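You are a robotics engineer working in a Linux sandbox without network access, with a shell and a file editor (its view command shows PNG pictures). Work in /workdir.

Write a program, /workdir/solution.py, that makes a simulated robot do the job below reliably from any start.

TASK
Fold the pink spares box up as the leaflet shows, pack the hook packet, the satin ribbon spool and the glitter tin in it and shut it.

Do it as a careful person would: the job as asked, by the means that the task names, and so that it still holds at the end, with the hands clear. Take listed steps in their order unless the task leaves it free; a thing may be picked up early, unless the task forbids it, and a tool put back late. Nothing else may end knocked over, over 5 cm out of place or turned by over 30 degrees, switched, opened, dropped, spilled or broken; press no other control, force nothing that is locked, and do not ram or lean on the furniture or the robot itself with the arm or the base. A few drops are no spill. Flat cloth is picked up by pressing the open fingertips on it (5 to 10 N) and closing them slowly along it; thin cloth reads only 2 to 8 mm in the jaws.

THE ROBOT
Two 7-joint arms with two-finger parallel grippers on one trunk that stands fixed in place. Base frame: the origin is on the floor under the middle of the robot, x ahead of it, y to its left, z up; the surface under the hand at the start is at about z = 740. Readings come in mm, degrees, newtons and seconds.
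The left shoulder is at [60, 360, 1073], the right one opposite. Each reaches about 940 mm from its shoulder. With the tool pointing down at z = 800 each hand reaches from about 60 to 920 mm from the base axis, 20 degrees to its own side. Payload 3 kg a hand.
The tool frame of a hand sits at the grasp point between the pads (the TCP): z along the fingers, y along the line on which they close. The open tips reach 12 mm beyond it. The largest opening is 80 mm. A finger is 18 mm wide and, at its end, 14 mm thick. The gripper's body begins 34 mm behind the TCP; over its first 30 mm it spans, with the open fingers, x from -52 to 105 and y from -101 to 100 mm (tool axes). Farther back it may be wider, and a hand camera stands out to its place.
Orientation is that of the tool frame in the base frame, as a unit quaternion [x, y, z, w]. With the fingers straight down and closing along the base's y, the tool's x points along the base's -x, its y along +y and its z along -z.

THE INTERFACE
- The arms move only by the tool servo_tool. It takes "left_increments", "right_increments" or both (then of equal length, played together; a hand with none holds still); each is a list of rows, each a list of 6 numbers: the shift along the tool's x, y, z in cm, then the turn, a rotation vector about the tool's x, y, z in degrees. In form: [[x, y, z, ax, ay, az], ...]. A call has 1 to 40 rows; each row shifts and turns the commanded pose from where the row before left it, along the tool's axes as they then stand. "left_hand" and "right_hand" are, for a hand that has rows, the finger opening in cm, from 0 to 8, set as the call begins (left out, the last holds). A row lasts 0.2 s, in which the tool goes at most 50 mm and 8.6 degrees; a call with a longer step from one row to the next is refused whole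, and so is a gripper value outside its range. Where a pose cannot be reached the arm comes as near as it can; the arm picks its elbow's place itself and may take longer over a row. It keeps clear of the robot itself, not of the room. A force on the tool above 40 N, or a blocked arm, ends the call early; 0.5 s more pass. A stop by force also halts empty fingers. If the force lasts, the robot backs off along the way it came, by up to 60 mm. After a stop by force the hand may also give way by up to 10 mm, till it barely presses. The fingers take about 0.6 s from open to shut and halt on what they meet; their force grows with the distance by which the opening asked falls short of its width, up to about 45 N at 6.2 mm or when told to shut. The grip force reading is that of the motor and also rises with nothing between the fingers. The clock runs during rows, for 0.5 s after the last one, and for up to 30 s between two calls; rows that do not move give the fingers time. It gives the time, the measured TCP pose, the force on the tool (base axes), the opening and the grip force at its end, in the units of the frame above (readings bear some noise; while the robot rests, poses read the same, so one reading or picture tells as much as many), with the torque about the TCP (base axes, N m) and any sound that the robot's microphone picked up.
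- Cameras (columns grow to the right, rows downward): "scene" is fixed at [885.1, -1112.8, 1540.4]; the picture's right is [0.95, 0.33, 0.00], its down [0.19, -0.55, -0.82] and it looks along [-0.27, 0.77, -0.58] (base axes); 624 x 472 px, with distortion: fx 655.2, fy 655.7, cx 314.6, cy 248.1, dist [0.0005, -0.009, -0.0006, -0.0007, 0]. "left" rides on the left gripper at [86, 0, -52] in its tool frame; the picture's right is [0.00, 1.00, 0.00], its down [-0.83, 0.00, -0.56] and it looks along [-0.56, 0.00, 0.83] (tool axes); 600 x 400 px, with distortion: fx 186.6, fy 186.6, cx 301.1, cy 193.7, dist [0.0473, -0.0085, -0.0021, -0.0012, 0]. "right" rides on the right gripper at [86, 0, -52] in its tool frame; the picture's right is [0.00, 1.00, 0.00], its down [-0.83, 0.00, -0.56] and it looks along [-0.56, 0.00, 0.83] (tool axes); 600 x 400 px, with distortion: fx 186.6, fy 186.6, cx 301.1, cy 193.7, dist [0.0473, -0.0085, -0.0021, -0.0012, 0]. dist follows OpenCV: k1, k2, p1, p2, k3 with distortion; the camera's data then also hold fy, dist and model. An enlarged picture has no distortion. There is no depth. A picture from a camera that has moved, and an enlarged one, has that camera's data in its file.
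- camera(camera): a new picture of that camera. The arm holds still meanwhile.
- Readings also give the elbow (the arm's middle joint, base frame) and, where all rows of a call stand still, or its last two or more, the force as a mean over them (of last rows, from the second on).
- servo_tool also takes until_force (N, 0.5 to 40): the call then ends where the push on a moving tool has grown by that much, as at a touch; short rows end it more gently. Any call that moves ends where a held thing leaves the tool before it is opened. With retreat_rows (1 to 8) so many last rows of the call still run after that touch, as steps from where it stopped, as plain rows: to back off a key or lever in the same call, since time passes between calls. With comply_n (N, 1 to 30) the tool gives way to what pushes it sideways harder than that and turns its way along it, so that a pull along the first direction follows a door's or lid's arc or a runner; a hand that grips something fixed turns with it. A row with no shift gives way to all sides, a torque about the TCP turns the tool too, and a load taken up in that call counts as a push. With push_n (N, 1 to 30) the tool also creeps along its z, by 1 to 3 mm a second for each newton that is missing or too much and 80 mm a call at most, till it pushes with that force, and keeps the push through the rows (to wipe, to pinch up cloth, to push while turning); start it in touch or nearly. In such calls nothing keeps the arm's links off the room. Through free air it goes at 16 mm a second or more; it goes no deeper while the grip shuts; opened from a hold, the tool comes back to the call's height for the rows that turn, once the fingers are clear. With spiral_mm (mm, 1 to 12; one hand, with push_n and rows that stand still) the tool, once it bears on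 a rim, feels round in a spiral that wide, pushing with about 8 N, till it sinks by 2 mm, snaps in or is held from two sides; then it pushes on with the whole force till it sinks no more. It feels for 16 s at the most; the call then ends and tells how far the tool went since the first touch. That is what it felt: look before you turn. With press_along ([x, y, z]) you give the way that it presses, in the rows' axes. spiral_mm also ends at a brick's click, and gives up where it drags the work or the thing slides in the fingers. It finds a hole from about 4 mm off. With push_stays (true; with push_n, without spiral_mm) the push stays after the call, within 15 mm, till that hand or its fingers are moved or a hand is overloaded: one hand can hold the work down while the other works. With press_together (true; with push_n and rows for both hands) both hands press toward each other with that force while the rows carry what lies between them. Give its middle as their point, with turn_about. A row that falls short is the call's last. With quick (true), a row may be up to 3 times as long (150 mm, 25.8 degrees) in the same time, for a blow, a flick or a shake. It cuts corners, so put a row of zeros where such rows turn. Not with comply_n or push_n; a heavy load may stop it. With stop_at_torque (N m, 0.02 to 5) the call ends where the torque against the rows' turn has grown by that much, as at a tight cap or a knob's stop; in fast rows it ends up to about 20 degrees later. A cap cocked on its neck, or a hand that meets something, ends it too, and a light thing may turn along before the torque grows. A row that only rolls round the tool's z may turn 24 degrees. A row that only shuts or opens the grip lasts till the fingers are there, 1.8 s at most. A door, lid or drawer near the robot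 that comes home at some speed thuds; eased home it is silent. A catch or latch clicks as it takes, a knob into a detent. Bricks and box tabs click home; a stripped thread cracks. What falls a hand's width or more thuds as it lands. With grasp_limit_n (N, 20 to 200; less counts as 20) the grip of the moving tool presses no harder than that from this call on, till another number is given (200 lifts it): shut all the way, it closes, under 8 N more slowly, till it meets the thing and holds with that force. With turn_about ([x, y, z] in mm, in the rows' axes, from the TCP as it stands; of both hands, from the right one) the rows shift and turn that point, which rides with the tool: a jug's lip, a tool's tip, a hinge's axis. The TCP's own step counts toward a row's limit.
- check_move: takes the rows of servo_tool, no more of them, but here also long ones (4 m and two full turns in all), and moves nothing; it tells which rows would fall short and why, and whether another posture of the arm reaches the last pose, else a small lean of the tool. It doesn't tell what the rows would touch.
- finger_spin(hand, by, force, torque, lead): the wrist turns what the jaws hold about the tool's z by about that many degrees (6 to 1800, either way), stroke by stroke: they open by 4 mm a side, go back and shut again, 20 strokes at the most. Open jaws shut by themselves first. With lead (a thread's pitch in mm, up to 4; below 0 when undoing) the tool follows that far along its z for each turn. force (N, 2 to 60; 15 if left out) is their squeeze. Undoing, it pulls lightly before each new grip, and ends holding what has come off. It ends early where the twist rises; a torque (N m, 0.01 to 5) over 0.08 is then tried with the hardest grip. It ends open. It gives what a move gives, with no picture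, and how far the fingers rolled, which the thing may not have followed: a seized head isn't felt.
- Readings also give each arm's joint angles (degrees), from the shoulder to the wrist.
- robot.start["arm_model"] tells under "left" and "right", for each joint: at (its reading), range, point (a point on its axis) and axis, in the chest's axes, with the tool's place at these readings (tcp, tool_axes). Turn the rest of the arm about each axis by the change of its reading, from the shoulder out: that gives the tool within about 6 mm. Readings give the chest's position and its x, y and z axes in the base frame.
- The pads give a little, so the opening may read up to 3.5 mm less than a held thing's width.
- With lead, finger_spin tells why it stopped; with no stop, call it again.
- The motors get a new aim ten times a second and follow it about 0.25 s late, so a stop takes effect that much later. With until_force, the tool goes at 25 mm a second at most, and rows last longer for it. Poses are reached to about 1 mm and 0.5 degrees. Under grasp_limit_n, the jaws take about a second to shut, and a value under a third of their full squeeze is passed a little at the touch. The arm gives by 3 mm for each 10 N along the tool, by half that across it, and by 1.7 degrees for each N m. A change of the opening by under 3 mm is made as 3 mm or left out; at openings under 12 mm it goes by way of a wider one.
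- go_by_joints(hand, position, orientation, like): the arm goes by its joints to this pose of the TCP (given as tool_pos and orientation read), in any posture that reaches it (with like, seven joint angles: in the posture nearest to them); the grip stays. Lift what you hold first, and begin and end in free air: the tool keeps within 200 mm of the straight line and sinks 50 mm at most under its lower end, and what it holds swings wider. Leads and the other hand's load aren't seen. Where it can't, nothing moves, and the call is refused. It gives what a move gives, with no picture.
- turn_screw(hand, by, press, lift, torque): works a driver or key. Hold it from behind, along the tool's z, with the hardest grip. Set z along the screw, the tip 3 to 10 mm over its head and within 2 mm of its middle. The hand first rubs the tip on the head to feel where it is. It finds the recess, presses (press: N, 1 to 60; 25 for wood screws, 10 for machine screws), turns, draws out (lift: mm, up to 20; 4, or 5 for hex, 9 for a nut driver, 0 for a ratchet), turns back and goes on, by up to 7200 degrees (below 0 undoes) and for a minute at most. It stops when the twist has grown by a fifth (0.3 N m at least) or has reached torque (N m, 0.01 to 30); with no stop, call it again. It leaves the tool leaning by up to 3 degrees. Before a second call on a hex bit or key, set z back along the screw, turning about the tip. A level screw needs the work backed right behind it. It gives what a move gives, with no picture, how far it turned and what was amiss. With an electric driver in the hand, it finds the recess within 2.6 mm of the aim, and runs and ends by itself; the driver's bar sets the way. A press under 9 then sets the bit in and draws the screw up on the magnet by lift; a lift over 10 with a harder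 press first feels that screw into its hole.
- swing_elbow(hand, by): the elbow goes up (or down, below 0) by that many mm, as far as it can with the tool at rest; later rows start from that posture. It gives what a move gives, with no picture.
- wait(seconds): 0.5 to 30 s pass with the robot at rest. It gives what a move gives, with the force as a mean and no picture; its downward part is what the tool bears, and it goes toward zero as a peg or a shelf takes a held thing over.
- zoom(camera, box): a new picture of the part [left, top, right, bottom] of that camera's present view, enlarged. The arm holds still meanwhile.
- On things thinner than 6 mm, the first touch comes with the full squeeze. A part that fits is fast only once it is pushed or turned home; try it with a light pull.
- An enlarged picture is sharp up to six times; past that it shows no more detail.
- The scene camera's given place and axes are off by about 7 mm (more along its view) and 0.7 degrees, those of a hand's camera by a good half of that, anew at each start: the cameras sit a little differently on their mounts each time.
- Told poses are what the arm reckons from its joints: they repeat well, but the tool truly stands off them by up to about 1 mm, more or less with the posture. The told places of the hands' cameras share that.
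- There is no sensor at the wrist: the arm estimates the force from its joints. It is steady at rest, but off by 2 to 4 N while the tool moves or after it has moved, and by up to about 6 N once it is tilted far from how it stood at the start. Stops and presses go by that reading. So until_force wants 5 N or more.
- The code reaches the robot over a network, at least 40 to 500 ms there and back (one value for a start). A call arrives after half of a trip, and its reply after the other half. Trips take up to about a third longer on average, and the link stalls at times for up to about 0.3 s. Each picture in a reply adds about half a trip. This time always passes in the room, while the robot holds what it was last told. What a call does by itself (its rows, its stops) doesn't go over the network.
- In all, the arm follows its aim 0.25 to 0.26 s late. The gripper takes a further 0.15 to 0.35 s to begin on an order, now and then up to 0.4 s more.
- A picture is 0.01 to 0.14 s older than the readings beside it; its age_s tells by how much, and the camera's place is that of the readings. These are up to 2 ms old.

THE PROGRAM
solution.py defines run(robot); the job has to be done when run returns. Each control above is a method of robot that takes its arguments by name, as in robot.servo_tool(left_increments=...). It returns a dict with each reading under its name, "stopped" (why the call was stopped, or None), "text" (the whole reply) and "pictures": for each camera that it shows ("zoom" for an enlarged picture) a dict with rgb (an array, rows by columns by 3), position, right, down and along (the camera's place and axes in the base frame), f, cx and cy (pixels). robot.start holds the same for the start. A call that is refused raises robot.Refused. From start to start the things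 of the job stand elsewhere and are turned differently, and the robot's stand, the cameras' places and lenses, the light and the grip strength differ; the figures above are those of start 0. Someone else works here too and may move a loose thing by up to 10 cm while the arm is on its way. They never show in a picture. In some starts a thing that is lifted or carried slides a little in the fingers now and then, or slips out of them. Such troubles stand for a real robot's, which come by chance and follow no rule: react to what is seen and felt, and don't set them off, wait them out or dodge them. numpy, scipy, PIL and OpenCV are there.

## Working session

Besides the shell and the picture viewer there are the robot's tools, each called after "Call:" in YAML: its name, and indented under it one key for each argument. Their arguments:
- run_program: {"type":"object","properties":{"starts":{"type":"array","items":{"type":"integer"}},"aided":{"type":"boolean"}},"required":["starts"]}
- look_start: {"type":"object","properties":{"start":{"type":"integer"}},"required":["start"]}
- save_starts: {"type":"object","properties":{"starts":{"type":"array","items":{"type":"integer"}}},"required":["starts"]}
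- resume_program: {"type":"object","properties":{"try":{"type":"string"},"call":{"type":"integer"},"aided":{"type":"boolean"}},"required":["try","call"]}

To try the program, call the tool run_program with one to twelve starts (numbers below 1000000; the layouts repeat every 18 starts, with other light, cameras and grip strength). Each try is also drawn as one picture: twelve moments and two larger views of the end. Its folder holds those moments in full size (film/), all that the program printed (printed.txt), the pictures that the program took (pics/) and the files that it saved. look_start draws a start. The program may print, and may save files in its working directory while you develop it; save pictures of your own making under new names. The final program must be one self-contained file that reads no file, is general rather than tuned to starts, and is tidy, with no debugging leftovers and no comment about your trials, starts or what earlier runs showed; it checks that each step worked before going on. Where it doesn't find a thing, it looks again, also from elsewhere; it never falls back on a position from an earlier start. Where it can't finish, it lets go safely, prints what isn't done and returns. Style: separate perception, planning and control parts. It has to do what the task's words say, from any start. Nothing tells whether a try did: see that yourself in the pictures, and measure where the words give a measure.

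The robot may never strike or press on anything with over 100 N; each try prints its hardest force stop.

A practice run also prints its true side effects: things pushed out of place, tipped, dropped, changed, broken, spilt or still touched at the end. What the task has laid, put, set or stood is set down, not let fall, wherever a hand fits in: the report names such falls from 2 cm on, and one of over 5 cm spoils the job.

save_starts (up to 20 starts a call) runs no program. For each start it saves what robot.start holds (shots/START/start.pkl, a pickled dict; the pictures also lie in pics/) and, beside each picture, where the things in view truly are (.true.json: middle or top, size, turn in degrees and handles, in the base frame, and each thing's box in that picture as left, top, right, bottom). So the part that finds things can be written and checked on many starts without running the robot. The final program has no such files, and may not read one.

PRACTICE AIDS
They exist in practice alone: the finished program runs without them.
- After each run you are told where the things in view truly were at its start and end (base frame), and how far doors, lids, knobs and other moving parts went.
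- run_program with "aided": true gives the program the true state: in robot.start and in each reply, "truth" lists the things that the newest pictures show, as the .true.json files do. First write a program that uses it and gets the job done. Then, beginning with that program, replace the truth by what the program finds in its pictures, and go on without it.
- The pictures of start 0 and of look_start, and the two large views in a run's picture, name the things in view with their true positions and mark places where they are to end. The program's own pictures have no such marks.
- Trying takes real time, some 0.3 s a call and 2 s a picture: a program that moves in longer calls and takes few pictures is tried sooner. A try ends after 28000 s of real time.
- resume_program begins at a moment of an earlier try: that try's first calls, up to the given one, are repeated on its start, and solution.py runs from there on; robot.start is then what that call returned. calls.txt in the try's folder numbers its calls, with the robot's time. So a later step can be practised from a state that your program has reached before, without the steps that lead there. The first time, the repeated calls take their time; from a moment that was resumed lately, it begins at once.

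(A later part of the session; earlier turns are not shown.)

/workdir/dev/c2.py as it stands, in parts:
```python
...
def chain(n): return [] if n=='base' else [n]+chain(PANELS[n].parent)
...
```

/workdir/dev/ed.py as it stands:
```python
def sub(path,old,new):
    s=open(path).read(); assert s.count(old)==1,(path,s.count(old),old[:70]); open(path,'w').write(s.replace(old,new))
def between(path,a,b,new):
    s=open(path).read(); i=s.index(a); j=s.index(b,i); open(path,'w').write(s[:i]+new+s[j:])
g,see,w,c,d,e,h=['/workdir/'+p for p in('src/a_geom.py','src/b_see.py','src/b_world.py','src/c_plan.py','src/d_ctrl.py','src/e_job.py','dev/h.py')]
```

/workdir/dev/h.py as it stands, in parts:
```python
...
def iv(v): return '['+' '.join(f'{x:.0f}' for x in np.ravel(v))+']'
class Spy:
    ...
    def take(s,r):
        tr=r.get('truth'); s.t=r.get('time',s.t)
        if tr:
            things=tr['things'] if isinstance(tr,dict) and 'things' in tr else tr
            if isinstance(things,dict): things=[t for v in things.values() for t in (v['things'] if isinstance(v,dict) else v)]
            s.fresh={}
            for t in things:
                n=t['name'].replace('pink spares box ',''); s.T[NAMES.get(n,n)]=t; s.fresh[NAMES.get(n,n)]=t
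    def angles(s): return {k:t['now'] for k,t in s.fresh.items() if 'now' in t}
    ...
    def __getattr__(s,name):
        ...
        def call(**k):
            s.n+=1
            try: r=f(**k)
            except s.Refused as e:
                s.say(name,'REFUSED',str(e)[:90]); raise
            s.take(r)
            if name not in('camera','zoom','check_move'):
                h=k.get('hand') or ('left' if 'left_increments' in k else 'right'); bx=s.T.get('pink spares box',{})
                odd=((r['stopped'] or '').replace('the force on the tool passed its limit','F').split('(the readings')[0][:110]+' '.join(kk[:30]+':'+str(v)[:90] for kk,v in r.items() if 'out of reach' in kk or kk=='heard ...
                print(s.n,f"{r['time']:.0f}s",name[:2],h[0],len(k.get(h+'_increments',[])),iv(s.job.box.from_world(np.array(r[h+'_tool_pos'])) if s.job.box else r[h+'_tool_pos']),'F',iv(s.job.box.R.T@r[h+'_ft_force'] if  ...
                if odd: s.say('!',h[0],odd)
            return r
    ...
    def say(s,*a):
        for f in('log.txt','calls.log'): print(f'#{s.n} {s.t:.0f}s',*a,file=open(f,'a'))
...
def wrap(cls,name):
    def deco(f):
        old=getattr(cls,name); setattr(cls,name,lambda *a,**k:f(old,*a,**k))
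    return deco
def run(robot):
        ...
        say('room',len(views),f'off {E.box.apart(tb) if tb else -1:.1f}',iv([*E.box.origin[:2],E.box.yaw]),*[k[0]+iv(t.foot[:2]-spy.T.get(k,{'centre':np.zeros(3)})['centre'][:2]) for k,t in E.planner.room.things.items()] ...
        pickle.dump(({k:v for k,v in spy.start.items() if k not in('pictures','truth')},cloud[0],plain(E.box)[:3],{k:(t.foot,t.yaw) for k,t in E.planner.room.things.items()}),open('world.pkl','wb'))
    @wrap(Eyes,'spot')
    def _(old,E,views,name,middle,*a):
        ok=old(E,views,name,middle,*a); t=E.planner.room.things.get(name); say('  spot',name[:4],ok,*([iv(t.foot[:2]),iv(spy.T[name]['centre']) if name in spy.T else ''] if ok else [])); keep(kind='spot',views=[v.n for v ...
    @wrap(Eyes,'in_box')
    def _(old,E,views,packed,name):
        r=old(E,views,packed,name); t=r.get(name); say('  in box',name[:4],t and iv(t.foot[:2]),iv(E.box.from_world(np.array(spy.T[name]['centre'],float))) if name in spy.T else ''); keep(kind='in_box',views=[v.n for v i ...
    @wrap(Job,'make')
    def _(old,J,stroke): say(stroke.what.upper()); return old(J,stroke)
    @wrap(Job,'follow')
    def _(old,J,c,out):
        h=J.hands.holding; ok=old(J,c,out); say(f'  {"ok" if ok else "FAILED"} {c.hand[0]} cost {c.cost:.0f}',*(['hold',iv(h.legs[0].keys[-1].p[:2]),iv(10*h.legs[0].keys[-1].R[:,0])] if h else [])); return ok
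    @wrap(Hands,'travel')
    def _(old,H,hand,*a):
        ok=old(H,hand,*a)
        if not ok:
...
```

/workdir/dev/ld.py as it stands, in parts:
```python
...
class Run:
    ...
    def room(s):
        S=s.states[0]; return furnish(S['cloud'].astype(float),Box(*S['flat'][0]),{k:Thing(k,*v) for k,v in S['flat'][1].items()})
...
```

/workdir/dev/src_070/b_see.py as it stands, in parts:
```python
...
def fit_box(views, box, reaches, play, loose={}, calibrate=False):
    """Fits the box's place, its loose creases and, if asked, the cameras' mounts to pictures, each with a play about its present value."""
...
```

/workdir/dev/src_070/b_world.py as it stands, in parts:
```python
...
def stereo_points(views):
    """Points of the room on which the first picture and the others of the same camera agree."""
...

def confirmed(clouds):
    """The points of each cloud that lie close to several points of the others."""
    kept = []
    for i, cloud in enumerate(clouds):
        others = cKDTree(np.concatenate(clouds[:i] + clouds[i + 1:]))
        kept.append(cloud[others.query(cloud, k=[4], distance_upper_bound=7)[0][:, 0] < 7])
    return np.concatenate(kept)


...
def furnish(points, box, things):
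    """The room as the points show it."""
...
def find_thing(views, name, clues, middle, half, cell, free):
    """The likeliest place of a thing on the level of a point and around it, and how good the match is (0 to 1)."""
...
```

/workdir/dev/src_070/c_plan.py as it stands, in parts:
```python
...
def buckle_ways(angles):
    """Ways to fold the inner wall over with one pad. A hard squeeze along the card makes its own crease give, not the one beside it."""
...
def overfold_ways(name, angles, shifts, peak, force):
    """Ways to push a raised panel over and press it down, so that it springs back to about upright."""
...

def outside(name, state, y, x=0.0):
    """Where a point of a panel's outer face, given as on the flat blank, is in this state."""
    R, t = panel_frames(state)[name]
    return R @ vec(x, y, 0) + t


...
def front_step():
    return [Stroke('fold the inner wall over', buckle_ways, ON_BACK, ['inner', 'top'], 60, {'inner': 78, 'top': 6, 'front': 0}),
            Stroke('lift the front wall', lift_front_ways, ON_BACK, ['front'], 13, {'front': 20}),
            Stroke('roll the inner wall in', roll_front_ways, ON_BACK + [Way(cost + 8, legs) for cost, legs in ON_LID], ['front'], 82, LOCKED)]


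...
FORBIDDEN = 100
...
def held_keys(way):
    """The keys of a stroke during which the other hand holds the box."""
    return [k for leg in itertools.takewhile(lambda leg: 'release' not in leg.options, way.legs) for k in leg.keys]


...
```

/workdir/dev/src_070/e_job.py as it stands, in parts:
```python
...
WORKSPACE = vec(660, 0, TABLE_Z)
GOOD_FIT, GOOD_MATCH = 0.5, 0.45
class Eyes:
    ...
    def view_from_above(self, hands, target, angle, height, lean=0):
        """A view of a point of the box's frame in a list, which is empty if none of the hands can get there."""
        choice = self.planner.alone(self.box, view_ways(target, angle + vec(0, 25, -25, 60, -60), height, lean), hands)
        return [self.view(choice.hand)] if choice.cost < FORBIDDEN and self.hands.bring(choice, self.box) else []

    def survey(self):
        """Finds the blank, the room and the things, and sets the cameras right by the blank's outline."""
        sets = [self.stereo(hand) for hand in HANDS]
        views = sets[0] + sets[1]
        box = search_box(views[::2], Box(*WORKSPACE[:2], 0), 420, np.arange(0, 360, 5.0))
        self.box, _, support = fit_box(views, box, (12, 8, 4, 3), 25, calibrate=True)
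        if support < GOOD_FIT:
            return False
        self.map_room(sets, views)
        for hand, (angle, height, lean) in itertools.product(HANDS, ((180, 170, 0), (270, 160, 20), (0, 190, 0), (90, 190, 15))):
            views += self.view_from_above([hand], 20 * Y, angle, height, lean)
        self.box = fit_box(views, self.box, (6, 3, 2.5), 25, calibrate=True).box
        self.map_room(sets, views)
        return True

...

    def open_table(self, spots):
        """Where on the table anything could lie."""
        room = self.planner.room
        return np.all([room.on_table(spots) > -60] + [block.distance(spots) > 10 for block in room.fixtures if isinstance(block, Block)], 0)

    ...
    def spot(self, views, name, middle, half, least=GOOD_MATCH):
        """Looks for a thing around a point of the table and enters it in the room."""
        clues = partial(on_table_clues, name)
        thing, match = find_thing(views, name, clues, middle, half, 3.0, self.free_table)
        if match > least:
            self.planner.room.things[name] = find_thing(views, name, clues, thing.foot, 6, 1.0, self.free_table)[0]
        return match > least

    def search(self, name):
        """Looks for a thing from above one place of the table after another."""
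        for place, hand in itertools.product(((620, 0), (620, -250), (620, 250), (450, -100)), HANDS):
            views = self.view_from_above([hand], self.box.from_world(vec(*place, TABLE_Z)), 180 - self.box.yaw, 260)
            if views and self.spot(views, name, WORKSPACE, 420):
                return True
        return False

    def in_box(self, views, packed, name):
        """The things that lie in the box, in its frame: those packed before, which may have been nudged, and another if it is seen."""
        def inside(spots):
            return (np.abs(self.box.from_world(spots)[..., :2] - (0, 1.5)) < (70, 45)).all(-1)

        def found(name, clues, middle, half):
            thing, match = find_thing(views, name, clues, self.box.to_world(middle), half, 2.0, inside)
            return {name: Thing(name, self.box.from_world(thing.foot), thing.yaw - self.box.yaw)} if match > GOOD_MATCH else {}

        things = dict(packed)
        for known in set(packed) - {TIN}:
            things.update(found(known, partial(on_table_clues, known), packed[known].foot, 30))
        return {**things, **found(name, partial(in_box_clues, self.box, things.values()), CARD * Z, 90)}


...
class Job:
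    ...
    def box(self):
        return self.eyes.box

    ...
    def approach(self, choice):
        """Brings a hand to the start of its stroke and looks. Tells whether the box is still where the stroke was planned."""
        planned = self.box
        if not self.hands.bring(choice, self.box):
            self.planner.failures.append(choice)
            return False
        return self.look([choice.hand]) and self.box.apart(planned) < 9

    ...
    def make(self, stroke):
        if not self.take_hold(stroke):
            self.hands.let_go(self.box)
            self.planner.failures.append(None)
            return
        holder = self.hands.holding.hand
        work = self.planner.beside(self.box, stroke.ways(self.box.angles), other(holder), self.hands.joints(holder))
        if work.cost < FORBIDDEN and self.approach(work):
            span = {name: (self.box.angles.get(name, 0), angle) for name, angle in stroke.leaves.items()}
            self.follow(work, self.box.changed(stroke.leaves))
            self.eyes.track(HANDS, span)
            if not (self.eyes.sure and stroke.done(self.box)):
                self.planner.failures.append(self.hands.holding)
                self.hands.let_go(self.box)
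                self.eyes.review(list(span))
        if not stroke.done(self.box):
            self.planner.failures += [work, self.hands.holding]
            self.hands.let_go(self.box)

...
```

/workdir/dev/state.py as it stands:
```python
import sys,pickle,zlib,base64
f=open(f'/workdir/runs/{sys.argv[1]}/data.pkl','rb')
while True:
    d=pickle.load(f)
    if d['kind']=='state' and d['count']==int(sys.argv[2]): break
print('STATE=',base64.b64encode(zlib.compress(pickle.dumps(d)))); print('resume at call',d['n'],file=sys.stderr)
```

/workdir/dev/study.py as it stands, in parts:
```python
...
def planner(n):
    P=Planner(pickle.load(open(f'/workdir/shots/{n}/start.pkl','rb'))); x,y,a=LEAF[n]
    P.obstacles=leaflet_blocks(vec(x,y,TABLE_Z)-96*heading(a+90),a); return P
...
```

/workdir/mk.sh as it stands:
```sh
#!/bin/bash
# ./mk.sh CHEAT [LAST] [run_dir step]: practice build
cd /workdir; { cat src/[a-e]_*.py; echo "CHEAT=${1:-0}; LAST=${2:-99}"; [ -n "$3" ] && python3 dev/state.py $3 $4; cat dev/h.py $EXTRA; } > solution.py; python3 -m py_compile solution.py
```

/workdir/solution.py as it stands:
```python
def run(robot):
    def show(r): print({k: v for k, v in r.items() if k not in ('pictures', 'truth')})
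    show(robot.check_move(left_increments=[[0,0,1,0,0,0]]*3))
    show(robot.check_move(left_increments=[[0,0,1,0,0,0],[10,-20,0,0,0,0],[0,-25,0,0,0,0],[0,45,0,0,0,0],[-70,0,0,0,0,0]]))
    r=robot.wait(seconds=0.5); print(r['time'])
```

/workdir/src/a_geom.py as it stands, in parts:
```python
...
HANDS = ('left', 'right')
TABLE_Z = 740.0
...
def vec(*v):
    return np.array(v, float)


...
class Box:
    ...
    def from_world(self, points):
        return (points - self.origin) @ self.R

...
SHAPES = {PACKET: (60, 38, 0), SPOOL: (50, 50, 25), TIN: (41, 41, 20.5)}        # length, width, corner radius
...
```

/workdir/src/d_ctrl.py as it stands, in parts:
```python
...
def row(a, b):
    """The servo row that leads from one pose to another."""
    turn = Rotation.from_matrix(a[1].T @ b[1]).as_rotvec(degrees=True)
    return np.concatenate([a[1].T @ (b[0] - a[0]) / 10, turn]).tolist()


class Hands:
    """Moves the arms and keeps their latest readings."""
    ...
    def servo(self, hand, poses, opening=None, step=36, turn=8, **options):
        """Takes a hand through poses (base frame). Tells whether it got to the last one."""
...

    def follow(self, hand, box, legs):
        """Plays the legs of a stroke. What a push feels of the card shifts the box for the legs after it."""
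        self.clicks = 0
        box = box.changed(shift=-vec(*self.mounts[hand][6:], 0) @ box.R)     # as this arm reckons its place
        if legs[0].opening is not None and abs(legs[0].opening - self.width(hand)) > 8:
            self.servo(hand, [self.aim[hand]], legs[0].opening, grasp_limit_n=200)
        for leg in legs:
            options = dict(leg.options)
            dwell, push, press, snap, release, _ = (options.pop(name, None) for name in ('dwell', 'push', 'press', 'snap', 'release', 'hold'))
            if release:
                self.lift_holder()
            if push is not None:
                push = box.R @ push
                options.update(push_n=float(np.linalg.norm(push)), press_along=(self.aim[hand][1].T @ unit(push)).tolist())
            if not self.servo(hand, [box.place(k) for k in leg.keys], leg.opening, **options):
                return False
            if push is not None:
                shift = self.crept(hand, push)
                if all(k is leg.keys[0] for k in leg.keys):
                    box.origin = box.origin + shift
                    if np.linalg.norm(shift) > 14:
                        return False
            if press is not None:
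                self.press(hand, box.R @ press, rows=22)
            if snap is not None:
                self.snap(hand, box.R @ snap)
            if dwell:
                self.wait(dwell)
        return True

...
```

```bash
cd /workdir/dev && cat > p1.py <<'E'
from ed import *
sub(c,'''def outside(name, state''','''def inner_ways(angles):
    """Ways to fold the inner wall over, from flat or from where an earlier stroke has left it."""
    bend = angles.get('inner', 0) + angles.get('top', 0)
    return buckle_ways(angles) if bend < 13 else overfold_ways('inner', {**angles, 'top': 0, 'inner': bend}, (0, 20, -20), 140, 0)


def outside(name, state''')
sub(c,"'fold the inner wall over', buckle_ways,","'fold the inner wall over', inner_ways,")
sub(d,'''    def follow(self, hand, box, legs):''','''    def can_follow(self, choice, box):
        """Asks the robot whether a stroke is in reach while the other hand holds the box."""
        keys = held_keys(choice)
        poses = [self.aim[choice.hand]] + [box.place(k) for k in keys[::len(keys) // 40 + 1]]
        rows = [row(a, b) for a, b in zip(poses, poses[1:])]
        return 'fall short' not in self.robot.check_move(**{choice.hand + '_increments': rows})['text']

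    def follow(self, hand, box, legs):''')
sub(e,"if work.cost < FORBIDDEN and self.approach(work):","if work.cost < FORBIDDEN and self.approach(work) and self.hands.can_follow(work, self.box):")
between(e,"        self.map_room(sets, views)\n        for hand, (angle","    def open_table",'''        self.map_room(room_points(sets), views)
        for hand, (angle, height, lean) in itertools.product(HANDS, ((180, 170, 0), (270, 160, 20), (0, 190, 0), (90, 190, 15))):
            views += self.view_from_above([hand], 20 * Y, angle, height, lean)
        self.box = fit_box(views, self.box, (6, 3, 2.5), 25, calibrate=True).box
        points = room_points(sets)
        for more in itertools.chain([[]], self.lookouts()):
            views += more
            self.map_room(points, views)
            if len(self.planner.room.things) == len(SHAPES):
                break
        return True

    def lookouts(self):
        """Views from above one place of the table after another."""
        for place, hand in itertools.product(((620, 0), (620, -250), (620, 250), (450, -100)), HANDS):
            yield self.view_from_above([hand], self.box.from_world(vec(*place, TABLE_Z)), 180 - self.box.yaw, 260)

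    def map_room(self, points, views):
        self.planner.room = furnish(points, self.box, {})
        found = {name: find_thing(views, name, partial(on_table_clues, name), WORKSPACE, 420, 3.0, self.open_table) for name in SHAPES}
        self.planner.room = furnish(points, self.box, {name: thing for name, (thing, match) in found.items() if match > GOOD_MATCH - 0.15})

''')
between(e,"    def search(self, name):","    def in_box(",'''    def search(self, name):
        return any(views and self.spot(views, name, WORKSPACE, 420) for views in self.lookouts())

''')
sub(w,'''def confirmed(clouds):
    """The points of each cloud that lie close to several points of the others."""
    kept = []
''','''def room_points(sets):
    """The stereo points of some sets of views that lie close to several points found from other views."""
    clouds, kept = [stereo_points(views[k:] + views[:k]) for views in sets for k in (0, 2)], []
''')
sub(h,"    @wrap(Job,'make')","""    @wrap(Hands,'can_follow')
    def _(old,H,c,b):
        ok=old(H,c,b)
        if not ok: say('  CHECK',c.hand,f'cost {c.cost:.0f}',spy.text[:150])
        return ok
    @wrap(Job,'make')""")
sub(h,"            s.take(r)\n","            s.take(r); s.text=r.get('text','')\n")
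E
python p1.py; grep -n "confirmed" ../src/*.py *.py | cut -c1-80; cat fake.py | head -50
```

```text
fake.py:35:G.update(follow_box=lambda v,b,c:F(b,99,1),study_box=lambda v,b,c:F(b
p1.py:46:sub(w,'''def confirmed(clouds):
p3.py:11:    P=confirmed([stereo_points(np.roll(V[i:i+4],k).tolist()) for i in(0
"""kinematic stand-in for smoke tests of the control flow: python3 dev/fake.py N (needs dev/worlds/N.pkl)"""
import sys,pickle,json,os,numpy as np
os.makedirs(f'/tmp/fk{sys.argv[1]}',exist_ok=True); os.chdir(f'/tmp/fk{sys.argv[1]}'); [open(f,'w') for f in('log.txt','calls.log','data.pkl')]
G={}; exec(compile(open('/workdir/solution.py').read(),'solution.py','exec'),G); Rot=G['Rotation']; n=sys.argv[1]
st,P,b,th=pickle.load(open(f'/workdir/dev/worlds/{n}.pkl','rb'))
class Fake:
    class Refused(Exception): pass
    def __init__(s):
        s.start={**st,'pictures':pickle.load(open(f'/workdir/shots/{n}/start.pkl','rb'))['pictures']}
        s.A={h:G['Arm'](s.start,h) for h in('left','right')}; s.q={h:s.A[h].zero.copy() for h in s.A}; s.t=0; s.cmd={h:s.fk(h) for h in s.A}; s.w={h:80. for h in s.A}; s.grip=0
    def fk(s,h): p,R,_,_=s.A[h].forward(s.q[h][None]); return p[0],R[0]
    def rep(s,**k):
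        r={k:v for k,v in s.start.items() if k not in('pictures','arm_model')}; r.update(time=s.t,**({'heard':'click'} if min(s.w.values())==8 else {}),stopped=None,**k)
        for h in s.A: p,R=s.fk(h); r.update({h+'_tool_pos':p.tolist(),h+'_orientation':Rot.from_matrix(R).as_quat().tolist(),h+'_joint angles':s.q[h].tolist(),h+'_grip_width':s.w[h]})
        return r
    def servo_tool(s,**k):
        json.dumps(k)
        for h in s.A:
            rows=k.get(h+'_increments')
            if not rows: continue
            assert len(rows)<=40
            if h+'_hand' in k: assert 0<=k[h+'_hand']<=8; s.w[h]=k[h+'_hand']*10 or (s.w[h]-(20 if s.w[h] in(80,58,70,61) else 11) if k.get('grasp_limit_n')==24 else 0)
            for r in np.array(rows):
                assert np.linalg.norm(r[:3])<=5*(3 if k.get('quick') else 1) and np.linalg.norm(r[3:])<=8.6*(3 if k.get('quick') else 1),r
                p,R=s.cmd[h]; s.cmd[h]=(p+R@r[:3]*10,R@Rot.from_rotvec(r[3:],degrees=True).as_matrix())
                q,e=s.A[h].inverse(s.cmd[h][0][None],s.cmd[h][1][None],s.q[h][None],5); s.q[h]=q[0]; s.t+=.2
                if e[0]>2: s.cmd[h]=s.fk(h); return s.rep(**{h+' hand out of reach':str(q.round())})
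        s.t+=.7; return s.rep()
    def go_by_joints(s,hand,position,orientation,like):
        s.t+=2+np.abs(np.array(like)-s.q[hand]).max()/50; s.q[hand]=np.array(like); s.cmd[hand]=s.fk(hand); return s.rep()
    def wait(s,seconds): s.t+=seconds; return s.rep()
    def camera(s,camera): return s.rep(pictures=s.start['pictures'])
G['GIVE']*=0; box=G['Box'](*b)
F=G['Fit']
G.update(follow_box=lambda v,b,c:F(b,99,1),study_box=lambda v,b,c:F(b,99,1),search_box=lambda *a:box,fit_box=lambda v,b,*a,**k:F(b,99,1),stereo_points=lambda v:0,confirmed=lambda c:P,
  find_thing=lambda v,name,*a:(G['Thing'](name,*th[name]),1))
G['Eyes'].in_box=lambda E,v,packed,name:{**packed,name:E.robot.transfer.slots[0][1]}
f=Fake(); G['run'](f); print(open('log.txt').read())
```

```bash
cd /workdir/dev && sed -i 's/stereo_points=lambda v:0,confirmed=lambda c:P/room_points=lambda c:P/; s/^    def wait(s,seconds)/    def check_move(s,**k): assert len(list(k.values())[0])<=40; return {"text":"every row is in reach","stopped":None}\n    def wait(s,seconds)/' fake.py && cd .. && ./mk.sh 0 && export OMP_NUM_THREADS=1 && (cd dev; python fake.py 14 | tail -4); for f in runs/06[678]*/log.txt runs/070*/log.txt; do echo -n "${f:5:11} "; grep "in box" $f | sed -E 's/.*in box (.)... /\1/' | tr '\n' ' '; echo; done | grep '\['
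```

```text
#566 942s   see lr moved 0 off 0.0 sup 1.00 back 88/nan lid 93/nan flap 86/nan
#566 942s DONE 
#568 947s end real 50

066_start0/ h[-10 34] [-11 36 12] s[-14 -20] [-15 -18 12] g[49 1] [48 2 12] 
066_start10 h[-12 32] [-12 32 12] s[-14 -17] [-14 -16 12] g[49 3] [49 3 12] 
066_start12 h[43 0] [40 -1 12] s[-20 31] [-21 30 12] g[-25 -26] [-26 -27 12] 
066_start3/ h[-10 33] [-10 35 12] s[-15 -16] [-14 -23 12] g[48 2] [49 2 12] 
066_start6/ h[42 2] [42 2 12] s[-22 28] [-22 30 12] g[-24 -27] [-25 -24 12] 
066_start8/ h[-11 31] [-11 29 12] s[-13 -17] [-14 -16 12] g[48 1] [47 1 12] 
066_start9/ h[-15 36] [-14 34 12] s[-16 -20] [-15 -20 12] g[47 3] [46 4 12] 
067_start20 h[42 1] [40 1 12] s[-20 28] [-20 28 12] g[-25 -22] [-24 -23 12] 
067_start22 h[-12 32] [-13 32 12] s[-14 -17] [-13 -17 12] g[49 2] [48 2 12] 
067_start23 h[-12 30] [-13 31 12] s[-13 -18] [-15 -18 12] g[47 1] [47 0 12] 
067_start24 h[44 0] [43 -1 12] s[-21 28] [-20 29 12] g[-26 -25] [-25 -26 12] 
067_start26 h[-13 34] [-13 32 12] s[-16 -17] [-15 -21 12] g[47 4] [47 2 12] 
067_start29 h[47 -0] [47 2 12] s[-21 28] [-21 30 12] g[-24 -22] [-23 -21 12] 
067_start30 h[43 -0] [42 -0 12] s[-23 30] [-22 28 12] g[-25 -24] [-25 -26 12] 
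067_start32 h[42 2] [40 2 12] s[-21 27] [-22 29 12] g[-23 -26] [-25 -25 12] 
067_start33 h[-11 32] [-11 34 12] s[-15 -21] [-14 -19 12] g[47 1] [48 1 12] 
067_start34 h[-11 29] [-9 31 12] s[-13 -20] [-12 -20 12] g[48 0] [49 2 12] 
068_start19 h[44 3] [43 2 12] s[-23 25] [-21 24 12] g[-24 -25] [-24 -26 12] 
068_start20 h[-14 33] [-13 33 12] s[-16 -17] [-15 -17 12] g[50 1] [50 1 12] 
068_start23 h[-11 30] [-12 30 12] s[-13 -17] [-15 -17 12] g[49 1] [47 1 12] 
068_start31 h[-12 32] [-12 34 12] s[-13 -19] [-14 -18 12] g[50 3] [49 2 12] 
068_start36 h[-11 32] [-11 32 12] s[-13 -18] [-14 -18 12] g[47 1] [47 2 12] 
068_start39 h[-12 31] [-13 33 12] s[-14 -21] [-14 -24 12] g[48 0] [48 1 12] 
068_start43 h[-11 30] [-10 30 12] s[-16 -18] [-17 -22 12] g[43 1] [44 1 12] 
068_start45 h[-12 30] [-12 32 12] s[-14 -21] [-15 -21 12] g[46 2] [46 2 12] 
068_start53 h[-13 31] [-13 30 12] s[-12 -19] [-14 -17 12] g[47 4] [47 2 12] 
070_start54 h[-12 32] [-13 32 12] s[-12 -17] [-13 -17 12] g[47 3] [48 2 12] 
070_start58 h[-13 33] [-12 33 12] s[-14 -20] [-13 -19 12] g[47 0] [48 1 12] 
070_start60 h[44 -0] [43 1 12] s[-21 28] [-19 29 12] g[-23 -26] [-23 -25 12] 
070_start62 h[-14 31] [-12 31 12] s[-14 -20] [-15 -18 12] g[47 2] [48 2 12] 
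070_start64 h[-13 33] [-12 34 12] s[-14 -21] [-14 -20 12] g[47 1] [48 2 12] 
070_start65 h[46 -0] [43 0 12] s[-21 29] [-22 30 12] g[-26 -23] [-25 -25 12] 
070_start66 h[43 1] [41 3 12] s[-20 28] [-21 29 12] g[-23 -21] [-25 -22 12] 
070_start69 h[-13 31] [-14 32 12] s[-16 -20] [-15 -18 12] g[49 3] [50 3 12] 
070_start70 h[-11 33] [-12 34 12] s[-15 -21] [-14 -21 12] g[46 2] [45 1 12] 
```

```bash
cd /workdir/dev && cat > slip.py <<'E'

# ---- practice only: lets a carried thing go on the way, to try the recovery
_put=Job.put; _glide=Hands.glide; CARRY={}
def put(J,name,transfer):
    rng=np.random.default_rng(int(abs(J.box.origin[0])*100))
    if name not in CARRY: CARRY[name]=1; CARRY['at']=rng.uniform(0,1) if rng.uniform()<.75 else None
    try: return _put(J,name,transfer)
    finally: CARRY['at']=None
def glide(H,hand,line,pace):
    f=CARRY.get('at')
    if f is None or pace!=35 or len(line)<2: return _glide(H,hand,line,pace)
    CARRY['at']=None; k=max(1,int(f*len(line))); _glide(H,hand,line[:k],pace)
    H.servo(hand,[H.aim[hand]]*3,80); H.servo(hand,[H.aim[hand]]*3,0); H.robot.say('  SLIP at',iv(H.robot.job.box.from_world(H.aim[hand][0])))
    return _glide(H,hand,line[k-1:],pace)
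Job.put=put; Hands.glide=glide
E
cd ..; EXTRA=dev/slip.py ./mk.sh 0; tail -3 solution.py; mkdir -p dev/src_072; cp src/*.py dev/src_072/
```

```text
    H.servo(hand,[H.aim[hand]]*3,80); H.servo(hand,[H.aim[hand]]*3,0); H.robot.say('  SLIP at',iv(H.robot.job.box.from_world(H.aim[hand][0])))
    return _glide(H,hand,line[k-1:],pace)
Job.put=put; Hands.glide=glide
```

Call:
run_program:
  starts: [68,73,74,75,77,79,81,84,85,89]
  aided: true

```text
start 68: the program ran to its end; ended at 1132 s after 491 calls; force stops 12, the hardest at 45 N; side effects: teal bobbin was pushed out of place; picture: runs/072_start68/film.png
truly, at the start (base frame, mm): pink spares box middle [461.0, -176.0, 741.0], turned -146.0 degrees; hook packet middle [780.0, -233.0, 749.0], turned 151.0 degrees; pink spares box inside top [462.0, -177.0, 743.0], turned -146.0 degrees; satin ribbon spool middle [636.0, -33.0, 749.0], turned 144.0 degrees; glitter tin middle [749.0, -149.0, 749.0], turned -91.0 degrees; pink spares box lid middle [562.0, -324.0, 741.0], turned to -0.0 degrees (shut 90.0, open 0.0); pink spares box lid flap middle [608.0, -393.0, 741.0], turned to 0.0 degrees (shut 90.0, open 0.0); pink spares box right lid wing middle [480.0, -384.0, 741.0], turned to 0.0 degrees (shut 90.0, open 0.0); pink spares box left lid wing middle [647.0, -270.0, 741.0], turned to 0.0 degrees (shut 90.0, open 0.0); pink spares box back wall middle [513.0, -252.0, 741.0], turned to -0.0 degrees (shut 90.0, open 0.0); orange reel cap middle [665.0, -474.0, 749.0], turned 45.0 degrees; teal bobbin middle [707.0, -431.0, 746.0], turned 45.0 degrees; pink spares box right back ear middle [420.0, -315.0, 741.0], turned to 0.0 degrees (shut 90.0, open 0.0); pink spares box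 left back ear middle [605.0, -189.0, 741.0], turned to 0.0 degrees (shut 90.0, open 0.0); pink spares box left front ear middle [502.0, -37.0, 741.0], turned to -0.0 degrees (shut 90.0, open 0.0); reel holder middle [757.0, -361.0, 783.0], turned -45.0 degrees
truly, at the end (base frame, mm): pink spares box middle [519.0, -265.0, 742.0], turned -142.0 degrees; hook packet middle [780.0, -233.0, 749.0], turned 151.0 degrees; pink spares box inside top [520.0, -266.0, 743.0], turned -142.0 degrees; satin ribbon spool middle [636.0, -33.0, 749.0], turned 144.0 degrees; glitter tin middle [749.0, -149.0, 749.0], turned -91.0 degrees; pink spares box right side middle [450.0, -318.0, 767.0], turned to 86.6 degrees (shut 90.0, open 0.0); pink spares box right front ear middle [432.0, -247.0, 769.0], turned to 82.5 degrees (shut 90.0, open 0.0); pink spares box right back ear middle [493.0, -397.0, 766.0], turned to -28.6 degrees (shut 90.0, open 0.0); pink spares box inner wall middle [434.0, -153.0, 774.0], turned to 29.1 degrees (shut 90.0, open 0.0); pink spares box left front ear middle [525.0, -176.0, 769.0], turned to 82.8 degrees (shut 90.0, open 0.0); pink spares box wall top middle [447.0, -170.0, 756.0], turned to 0.6 degrees (shut 90.0, open 0.0); pink spares box front wall middle [464.0, -192.0, 748.0], turned to 15.1 degrees (shut 90.0, open 0.0); pink spares box left side middle [589.0, -211.0, 767.0], turned to 86.5 degrees (shut 90.0, open 0.0); pink spares box back wall middle [576.0, -338.0, 742.0], turned to -0.1 degrees (shut 90.0, open 0.0); pink spares box left back ear middle [654.0, -273.0, 766.0], turned to -28.6 degrees (shut 90.0, open 0.0); pink spares box right lid wing middle [550.0, -471.0, 742.0], turned to 0.4 degrees (shut 90.0, open 0.0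)
truly, parts that move: pink spares box lid turns from 90 (shut) to 0 (open) degrees: -0 at the start, -0.1 to 0.5 on the way, 0 at the end; pink spares box lid flap turns from 90 (shut) to 0 (open) degrees: 0 at the start, 0 to 0.1 on the way, 0.1 at the end; pink spares box right lid wing turns from 90 (shut) to 0 (open) degrees: 0 at the start, 0 to 0.5 on the way, 0.4 at the end; pink spares box left lid wing turns from 90 (shut) to 0 (open) degrees: 0 at the start, 0 to 0.8 on the way, 0.7 at the end; pink spares box back wall turns from 90 (shut) to 0 (open) degrees: -0 at the start, -0.1 to 1.8 on the way, -0.1 at the end; pink spares box right back ear turns from 90 (shut) to 0 (open) degrees: 0 at the start, -57.5 to 0 on the way, -28.6 at the end; pink spares box left back ear turns from 90 (shut) to 0 (open) degrees: 0 at the start, -57.6 to 0.1 on the way, -28.6 at the end; pink spares box left front ear turns from 90 (shut) to 0 (open) degrees: -0 at the start, -57.9 to 143.8 on the way, 82.8 at the end
unfinished could not fold the inner wall over

start 73: the program ran to its end; ended at 1324 s after 675 calls; force stops 5, the hardest at 40 N; side effects: none; picture: runs/072_start73/film.png
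truly, at the start (base frame, mm): pink spares box middle [542.0, 85.0, 741.0], turned 68.0 degrees; hook packet middle [822.0, 257.0, 749.0], turned 169.0 degrees; pink spares box inside top [540.0, 85.0, 743.0], turned 68.0 degrees; satin ribbon spool middle [524.0, 282.0, 749.0], turned 26.0 degrees; glitter tin middle [732.0, 210.0, 749.0], turned 6.0 degrees; box leaflet middle [590.0, 434.0, 873.0], turned 0.0 degrees; pink spares box right lid wing middle [410.0, 246.0, 741.0], turned to 0.0 degrees (shut 90.0, open 0.0); pink spares box left front ear middle [586.0, -54.0, 741.0], turned to -0.0 degrees (shut 90.0, open 0.0); pink spares box right back ear middle [498.0, 223.0, 741.0], turned to 0.0 degrees (shut 90.0, open 0.0); pink spares box left side middle [500.0, -20.0, 741.0], turned to -0.0 degrees (shut 90.0, open 0.0); pink spares box front wall middle [627.0, 50.0, 741.0], turned to -0.0 degrees (shut 90.0, open 0.0); pink spares box wall top middle [654.0, 39.0, 741.0], turned to -0.0 degrees (shut 90.0, open 0.0); pink spares box inner wall middle [680.0, 29.0, 741.0], turned to -0.0 degrees (shut 90.0, open 0.0); pink spares box right side middle [583.0, 189.0, 741.0], turned to -0.0 degrees (shut 90.0, open 0.0); pink spares box left back ear middle [415.0, 15.0, 741.0], turned to 0.0 degrees (shut 90.0, open 0.0); pink spares box lid middle [375.0, 151.0, 741.0], turned to -0.0 degrees (shut 90.0, open 0.0)
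truly, at the end (base frame, mm): pink spares box middle [609.0, 50.0, 741.0], turned 67.0 degrees; box leaflet middle [590.0, 434.0, 873.0], turned 0.0 degrees; pink spares box back wall middle [546.0, 76.0, 767.0], turned to 87.4 degrees (shut 90.0, open 0.0); pink spares box right lid wing middle [637.0, 127.0, 775.0], turned to 89.6 degrees (shut 90.0, open 0.0); pink spares box right side middle [642.0, 130.0, 767.0], turned to 89.1 degrees (shut 90.0, open 0.0); pink spares box lid middle [602.0, 52.0, 794.0], turned to 91.4 degrees (shut 90.0, open 0.0); pink spares box left back ear middle [527.0, 21.0, 767.0], turned to 89.4 degrees (shut 90.0, open 0.0); pink spares box left lid wing middle [573.0, -25.0, 775.0], turned to 88.2 degrees (shut 90.0, open 0.0); pink spares box left side middle [575.0, -30.0, 767.0], turned to 89.1 degrees (shut 90.0, open 0.0)
truly, parts that move: pink spares box right lid wing turns from 90 (shut) to 0 (open) degrees: 0 at the start, 0 to 155.1 on the way, 89.6 at the end; pink spares box left front ear turns from 90 (shut) to 0 (open) degrees: -0 at the start, -55.6 to 147.2 on the way, 89.6 at the end; pink spares box right back ear turns from 90 (shut) to 0 (open) degrees: 0 at the start, -57.1 to 142.5 on the way, 89.4 at the end; pink spares box left side turns from 90 (shut) to 0 (open) degrees: -0 at the start, -0.1 to 156.4 on the way, 89.1 at the end; pink spares box front wall turns from 90 (shut) to 0 (open) degrees: -0 at the start, -0.2 to 90.5 on the way, 89.4 at the end; pink spares box wall top turns from 90 (shut) to 0 (open) degrees: -0 at the start, -0 to 91.4 on the way, 86.2 at the end; pink spares box inner wall turns from 90 (shut) to 0 (open) degrees: -0 at the start, -0 to 140.7 on the way, 93 at the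 end; pink spares box right side turns from 90 (shut) to 0 (open) degrees: -0 at the start, -0 to 156.3 on the way, 89.1 at the end

start 74: the program ran to its end; ended at 987 s after 502 calls; force stops 1, the hardest at 40 N; side effects: spare hooks was dropped, not set down; picture: runs/072_start74/film.png
truly, at the start (base frame, mm): pink spares box middle [530.0, -121.0, 741.0], turned -152.0 degrees; hook packet middle [796.0, -201.0, 749.0], turned -86.0 degrees; pink spares box inside top [531.0, -122.0, 743.0], turned -152.0 degrees; satin ribbon spool middle [617.0, 54.0, 749.0], turned -31.0 degrees; glitter tin middle [904.0, -161.0, 749.0], turned -31.0 degrees; box leaflet middle [795.0, 101.0, 873.0], turned -45.0 degrees; pink spares box left front ear middle [587.0, 13.0, 741.0], turned to -0.0 degrees (shut 90.0, open 0.0); pink spares box right back ear middle [474.0, -254.0, 741.0], turned to 0.0 degrees (shut 90.0, open 0.0); pink spares box right lid wing middle [525.0, -329.0, 741.0], turned to 0.0 degrees (shut 90.0, open 0.0); pink spares box inner wall middle [461.0, 12.0, 741.0], turned to -0.0 degrees (shut 90.0, open 0.0); pink spares box right side middle [431.0, -172.0, 741.0], turned to -0.0 degrees (shut 90.0, open 0.0); pink spares box wall top middle [474.0, -13.0, 741.0], turned to -0.0 degrees (shut 90.0, open 0.0); pink spares box front wall middle [488.0, -39.0, 741.0], turned to -0.0 degrees (shut 90.0, open 0.0); pink spares box left side middle [630.0, -69.0, 741.0], turned to -0.0 degrees (shut 90.0, open 0.0); pink spares box back wall middle [573.0, -202.0, 741.0], turned to -0.0 degrees (shut 90.0, open 0.0); pink spares box lid middle [613.0, -279.0, 741.0], turned to -0.0 degrees (shut 90.0, open 0.0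)
truly, at the end (base frame, mm): pink spares box middle [537.0, -78.0, 776.0], turned -152.0 degrees; hook packet middle [627.0, -145.0, 762.0], turned -128.0 degrees; pink spares box inside top [538.0, -80.0, 776.0], turned -152.0 degrees; satin ribbon spool middle [618.0, 55.0, 749.0], turned -31.0 degrees; glitter tin middle [904.0, -161.0, 749.0], turned -31.0 degrees; pink spares box right side middle [466.0, -130.0, 798.0], turned to 89.2 degrees (shut 90.0, open 0.0); pink spares box right lid wing middle [545.0, -268.0, 763.0], turned to 90.6 degrees (shut 90.0, open 0.0); pink spares box wall top middle [524.0, -53.0, 852.0], turned to 87.9 degrees (shut 90.0, open 0.0); pink spares box right back ear middle [518.0, -167.0, 764.0], turned to 84.6 degrees (shut 90.0, open 0.0); pink spares box inner wall middle [519.0, -44.0, 829.0], turned to 91.3 degrees (shut 90.0, open 0.0); pink spares box front wall middle [516.0, -39.0, 832.0], turned to 89.4 degrees (shut 90.0, open 0.0); pink spares box lid flap middle [650.0, -291.0, 765.0], turned to 56.6 degrees (shut 90.0, open 0.0); pink spares box lid middle [617.0, -228.0, 744.0], turned to 2.6 degrees (shut 90.0, open 0.0); pink spares box back wall middle [576.0, -151.0, 741.0], turned to 30.8 degrees (shut 90.0, open 0.0); pink spares box left back ear middle [622.0, -112.0, 764.0], turned to 83.8 degrees (shut 90.0, open 0.0); pink spares box left lid wing middle [690.0, -191.0, 763.0], turned to 89.6 degrees (shut 90.0, open 0.0)
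truly, parts that move: pink spares box left front ear turns from 90 (shut) to 0 (open) degrees: -0 at the start, -55.4 to 146.7 on the way, 89.6 at the end; pink spares box right back ear turns from 90 (shut) to 0 (open) degrees: 0 at the start, -56.8 to 147.2 on the way, 84.6 at the end; pink spares box right lid wing turns from 90 (shut) to 0 (open) degrees: 0 at the start, 0 to 154.8 on the way, 90.6 at the end; pink spares box inner wall turns from 90 (shut) to 0 (open) degrees: -0 at the start, -0 to 134.1 on the way, 91.3 at the end; pink spares box right side turns from 90 (shut) to 0 (open) degrees: -0 at the start, -0.1 to 156.6 on the way, 89.2 at the end; pink spares box wall top turns from 90 (shut) to 0 (open) degrees: -0 at the start, -0 to 92.2 on the way, 87.9 at the end; pink spares box front wall turns from 90 (shut) to 0 (open) degrees: -0 at the start, -0.1 to 90.6 on the way, 89.4 at the end; pink spares box left side turns from 90 (shut) to 0 (open) degrees: -0 at the start, -0 to 155.9 on the way, 89.2 at the end
unfinished the hook packet cannot be reached, or has no room in the box

start 75: the program ran to its end; ended at 1045 s after 572 calls; force stops 2, the hardest at 40 N; side effects: none; picture: runs/072_start75/film.png
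truly, at the start (base frame, mm): pink spares box middle [546.0, -200.0, 741.0], turned 51.0 degrees; hook packet middle [607.0, -2.0, 749.0], turned 135.0 degrees; pink spares box inside top [545.0, -199.0, 743.0], turned 51.0 degrees; satin ribbon spool middle [805.0, -209.0, 749.0], turned -39.0 degrees; glitter tin middle [714.0, -92.0, 749.0], turned 47.0 degrees; box leaflet middle [759.0, 66.0, 873.0], turned -45.0 degrees; pink spares box right lid wing middle [467.0, -8.0, 741.0], turned to 0.0 degrees (shut 90.0, open 0.0); pink spares box right back ear middle [544.0, -55.0, 741.0], turned to 0.0 degrees (shut 90.0, open 0.0); pink spares box left front ear middle [549.0, -345.0, 741.0], turned to -0.0 degrees (shut 90.0, open 0.0); pink spares box left side middle [476.0, -288.0, 741.0], turned to -0.0 degrees (shut 90.0, open 0.0); pink spares box right side middle [616.0, -112.0, 741.0], turned to -0.0 degrees (shut 90.0, open 0.0); orange reel cap middle [665.0, -474.0, 749.0], turned 45.0 degrees; pink spares box front wall middle [618.0, -258.0, 741.0], turned to -0.0 degrees (shut 90.0, open 0.0); pink spares box wall top middle [641.0, -276.0, 741.0], turned to -0.0 degrees (shut 90.0, open 0.0); pink spares box inner wall middle [663.0, -293.0, 741.0], turned to -0.0 degrees (shut 90.0, open 0.0); teal bobbin middle [707.0, -431.0, 746.0], turned 45.0 degrees
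truly, at the end (base frame, mm): pink spares box middle [542.0, -206.0, 741.0], turned 51.0 degrees; pink spares box inside top [541.0, -205.0, 743.0], turned 51.0 degrees; pink spares box left lid wing middle [487.0, -267.0, 773.0], turned to 89.7 degrees (shut 90.0, open 0.0); pink spares box left side middle [488.0, -273.0, 767.0], turned to 89.3 degrees (shut 90.0, open 0.0); pink spares box lid middle [537.0, -201.0, 792.0], turned to 92.9 degrees (shut 90.0, open 0.0); pink spares box left back ear middle [456.0, -211.0, 767.0], turned to 89.5 degrees (shut 90.0, open 0.0); pink spares box wall top middle [592.0, -246.0, 793.0], turned to 86.7 degrees (shut 90.0, open 0.0); pink spares box back wall middle [490.0, -163.0, 767.0], turned to 87.5 degrees (shut 90.0, open 0.0); pink spares box lid flap middle [585.0, -241.0, 770.0], turned to 86.8 degrees (shut 90.0, open 0.0); pink spares box inner wall middle [589.0, -243.0, 768.0], turned to 92.5 degrees (shut 90.0, open 0.0); pink spares box front wall middle [594.0, -248.0, 767.0], turned to 89.4 degrees (shut 90.0, open 0.0); pink spares box right back ear middle [530.0, -121.0, 767.0], turned to 89.5 degrees (shut 90.0, open 0.0); pink spares box right front ear middle [628.0, -201.0, 767.0], turned to 89.6 degrees (shut 90.0, open 0.0); pink spares box right lid wing middle [590.0, -140.0, 773.0], turned to 90.4 degrees (shut 90.0, open 0.0); pink spares box right side middle [597.0, -138.0, 767.0], turned to 89.3 degrees (shut 90.0, open 0.0); orange reel cap middle [665.0, -474.0, 749.0], turned 45.0 degrees
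truly, parts that move: pink spares box right lid wing turns from 90 (shut) to 0 (open) degrees: 0 at the start, 0 to 157 on the way, 90.4 at the end; pink spares box right back ear turns from 90 (shut) to 0 (open) degrees: 0 at the start, -55.5 to 142.4 on the way, 89.5 at the end; pink spares box left front ear turns from 90 (shut) to 0 (open) degrees: -0 at the start, -55.7 to 147 on the way, 89.6 at the end; pink spares box left side turns from 90 (shut) to 0 (open) degrees: -0 at the start, -0 to 156.4 on the way, 89.3 at the end; pink spares box right side turns from 90 (shut) to 0 (open) degrees: -0 at the start, -0 to 155.9 on the way, 89.3 at the end; pink spares box front wall turns from 90 (shut) to 0 (open) degrees: -0 at the start, -0.1 to 90.5 on the way, 89.4 at the end; pink spares box wall top turns from 90 (shut) to 0 (open) degrees: -0 at the start, -0 to 91.4 on the way, 86.7 at the end; pink spares box inner wall turns from 90 (shut) to 0 (open) degrees: -0 at the start, -0 to 136.9 on the way, 92.5 at the end

start 77: the program ran to its end; ended at 1584 s after 736 calls; force stops 2, the hardest at 40 N; side effects: none; picture: runs/072_start77/film.png
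truly, at the start (base frame, mm): pink spares box middle [528.0, 190.0, 741.0], turned 77.0 degrees; hook packet middle [822.0, 362.0, 749.0], turned 4.0 degrees; pink spares box inside top [527.0, 191.0, 743.0], turned 77.0 degrees; satin ribbon spool middle [581.0, 377.0, 749.0], turned 13.0 degrees; glitter tin middle [690.0, 328.0, 749.0], turned -58.0 degrees; box leaflet middle [590.0, 534.0, 873.0], turned 0.0 degrees; pink spares box left side middle [504.0, 81.0, 741.0], turned to -0.0 degrees (shut 90.0, open 0.0); pink spares box left back ear middle [414.0, 101.0, 741.0], turned to 0.0 degrees (shut 90.0, open 0.0); pink spares box left front ear middle [594.0, 61.0, 741.0], turned to -0.0 degrees (shut 90.0, open 0.0); pink spares box right lid wing middle [372.0, 328.0, 741.0], turned to 0.0 degrees (shut 90.0, open 0.0); pink spares box right back ear middle [463.0, 320.0, 741.0], turned to 0.0 degrees (shut 90.0, open 0.0); pink spares box back wall middle [438.0, 210.0, 741.0], turned to -0.0 degrees (shut 90.0, open 0.0); pink spares box left lid wing middle [328.0, 131.0, 741.0], turned to 0.0 degrees (shut 90.0, open 0.0); pink spares box front wall middle [618.0, 170.0, 741.0], turned to -0.0 degrees (shut 90.0, open 0.0); pink spares box wall top middle [646.0, 164.0, 741.0], turned to -0.0 degrees (shut 90.0, open 0.0); pink spares box lid middle [353.0, 229.0, 741.0], turned to -0.0 degrees (shut 90.0, open 0.0)
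truly, at the end (base frame, mm): pink spares box middle [624.0, 133.0, 741.0], turned 81.0 degrees; box leaflet middle [590.0, 534.0, 873.0], turned 0.0 degrees; pink spares box back wall middle [557.0, 144.0, 767.0], turned to 87.5 degrees (shut 90.0, open 0.0); pink spares box right lid wing middle [633.0, 215.0, 773.0], turned to 90.1 degrees (shut 90.0, open 0.0); pink spares box lid middle [617.0, 134.0, 792.0], turned to 92.6 degrees (shut 90.0, open 0.0); pink spares box right side middle [638.0, 219.0, 767.0], turned to 89.3 degrees (shut 90.0, open 0.0); pink spares box wall top middle [687.0, 123.0, 793.0], turned to 86.8 degrees (shut 90.0, open 0.0); pink spares box right front ear middle [696.0, 180.0, 767.0], turned to 89.6 degrees (shut 90.0, open 0.0); pink spares box lid flap middle [679.0, 124.0, 771.0], turned to 87.1 degrees (shut 90.0, open 0.0); pink spares box left lid wing middle [607.0, 52.0, 773.0], turned to 89.1 degrees (shut 90.0, open 0.0); pink spares box inner wall middle [683.0, 123.0, 768.0], turned to 92.4 degrees (shut 90.0, open 0.0); pink spares box left side middle [610.0, 47.0, 767.0], turned to 89.3 degrees (shut 90.0, open 0.0); pink spares box front wall middle [690.0, 122.0, 767.0], turned to 89.4 degrees (shut 90.0, open 0.0)
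truly, parts that move: pink spares box left side turns from 90 (shut) to 0 (open) degrees: -0 at the start, -0 to 156.5 on the way, 89.3 at the end; pink spares box left back ear turns from 90 (shut) to 0 (open) degrees: 0 at the start, -64.1 to 146 on the way, 89.5 at the end; pink spares box left front ear turns from 90 (shut) to 0 (open) degrees: -0 at the start, -55.8 to 147 on the way, 89.6 at the end; pink spares box right lid wing turns from 90 (shut) to 0 (open) degrees: 0 at the start, 0 to 155.7 on the way, 90.1 at the end; pink spares box right back ear turns from 90 (shut) to 0 (open) degrees: 0 at the start, -63.8 to 142.2 on the way, 89.5 at the end; pink spares box back wall turns from 90 (shut) to 0 (open) degrees: -0 at the start, -4 to 87.5 on the way, 87.5 at the end; pink spares box left lid wing turns from 90 (shut) to 0 (open) degrees: 0 at the start, 0 to 153.5 on the way, 89.1 at the end; pink spares box front wall turns from 90 (shut) to 0 (open) degrees: -0 at the start, -0.2 to 90.6 on the way, 89.4 at the end

start 79: the program ran to its end; ended at 1165 s after 652 calls; force stops 2, the hardest at 41 N; side effects: none; picture: runs/072_start79/film.png
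truly, at the start (base frame, mm): pink spares box middle [673.0, -58.0, 741.0], turned 69.0 degrees; hook packet middle [886.0, -188.0, 749.0], turned -133.0 degrees; pink spares box inside top [671.0, -57.0, 743.0], turned 69.0 degrees; satin ribbon spool middle [686.0, 176.0, 749.0], turned 22.0 degrees; glitter tin middle [856.0, 55.0, 749.0], turned -77.0 degrees; pink spares box left back ear middle [547.0, -129.0, 741.0], turned to 0.0 degrees (shut 90.0, open 0.0); pink spares box left lid wing middle [467.0, -87.0, 741.0], turned to 0.0 degrees (shut 90.0, open 0.0); pink spares box left side middle [633.0, -163.0, 741.0], turned to -0.0 degrees (shut 90.0, open 0.0); pink spares box right lid wing middle [539.0, 102.0, 741.0], turned to 0.0 degrees (shut 90.0, open 0.0); pink spares box back wall middle [587.0, -25.0, 741.0], turned to -0.0 degrees (shut 90.0, open 0.0); pink spares box lid middle [506.0, 7.0, 741.0], turned to 0.0 degrees (shut 90.0, open 0.0); pink spares box right back ear middle [628.0, 79.0, 741.0], turned to 0.0 degrees (shut 90.0, open 0.0); pink spares box left front ear middle [719.0, -196.0, 741.0], turned to -0.0 degrees (shut 90.0, open 0.0); pink spares box lid flap middle [429.0, 36.0, 741.0], turned to 0.0 degrees (shut 90.0, open 0.0); pink spares box right side middle [713.0, 47.0, 741.0], turned to -0.0 degrees (shut 90.0, open 0.0); pink spares box front wall middle [759.0, -91.0, 741.0], turned to -0.0 degrees (shut 90.0, open 0.0)
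truly, at the end (base frame, mm): pink spares box middle [689.0, -58.0, 741.0], turned 68.0 degrees; pink spares box inside top [687.0, -57.0, 743.0], turned 68.0 degrees; pink spares box left lid wing middle [654.0, -132.0, 774.0], turned to 89.9 degrees (shut 90.0, open 0.0); pink spares box left side middle [655.0, -138.0, 767.0], turned to 89.2 degrees (shut 90.0, open 0.0)
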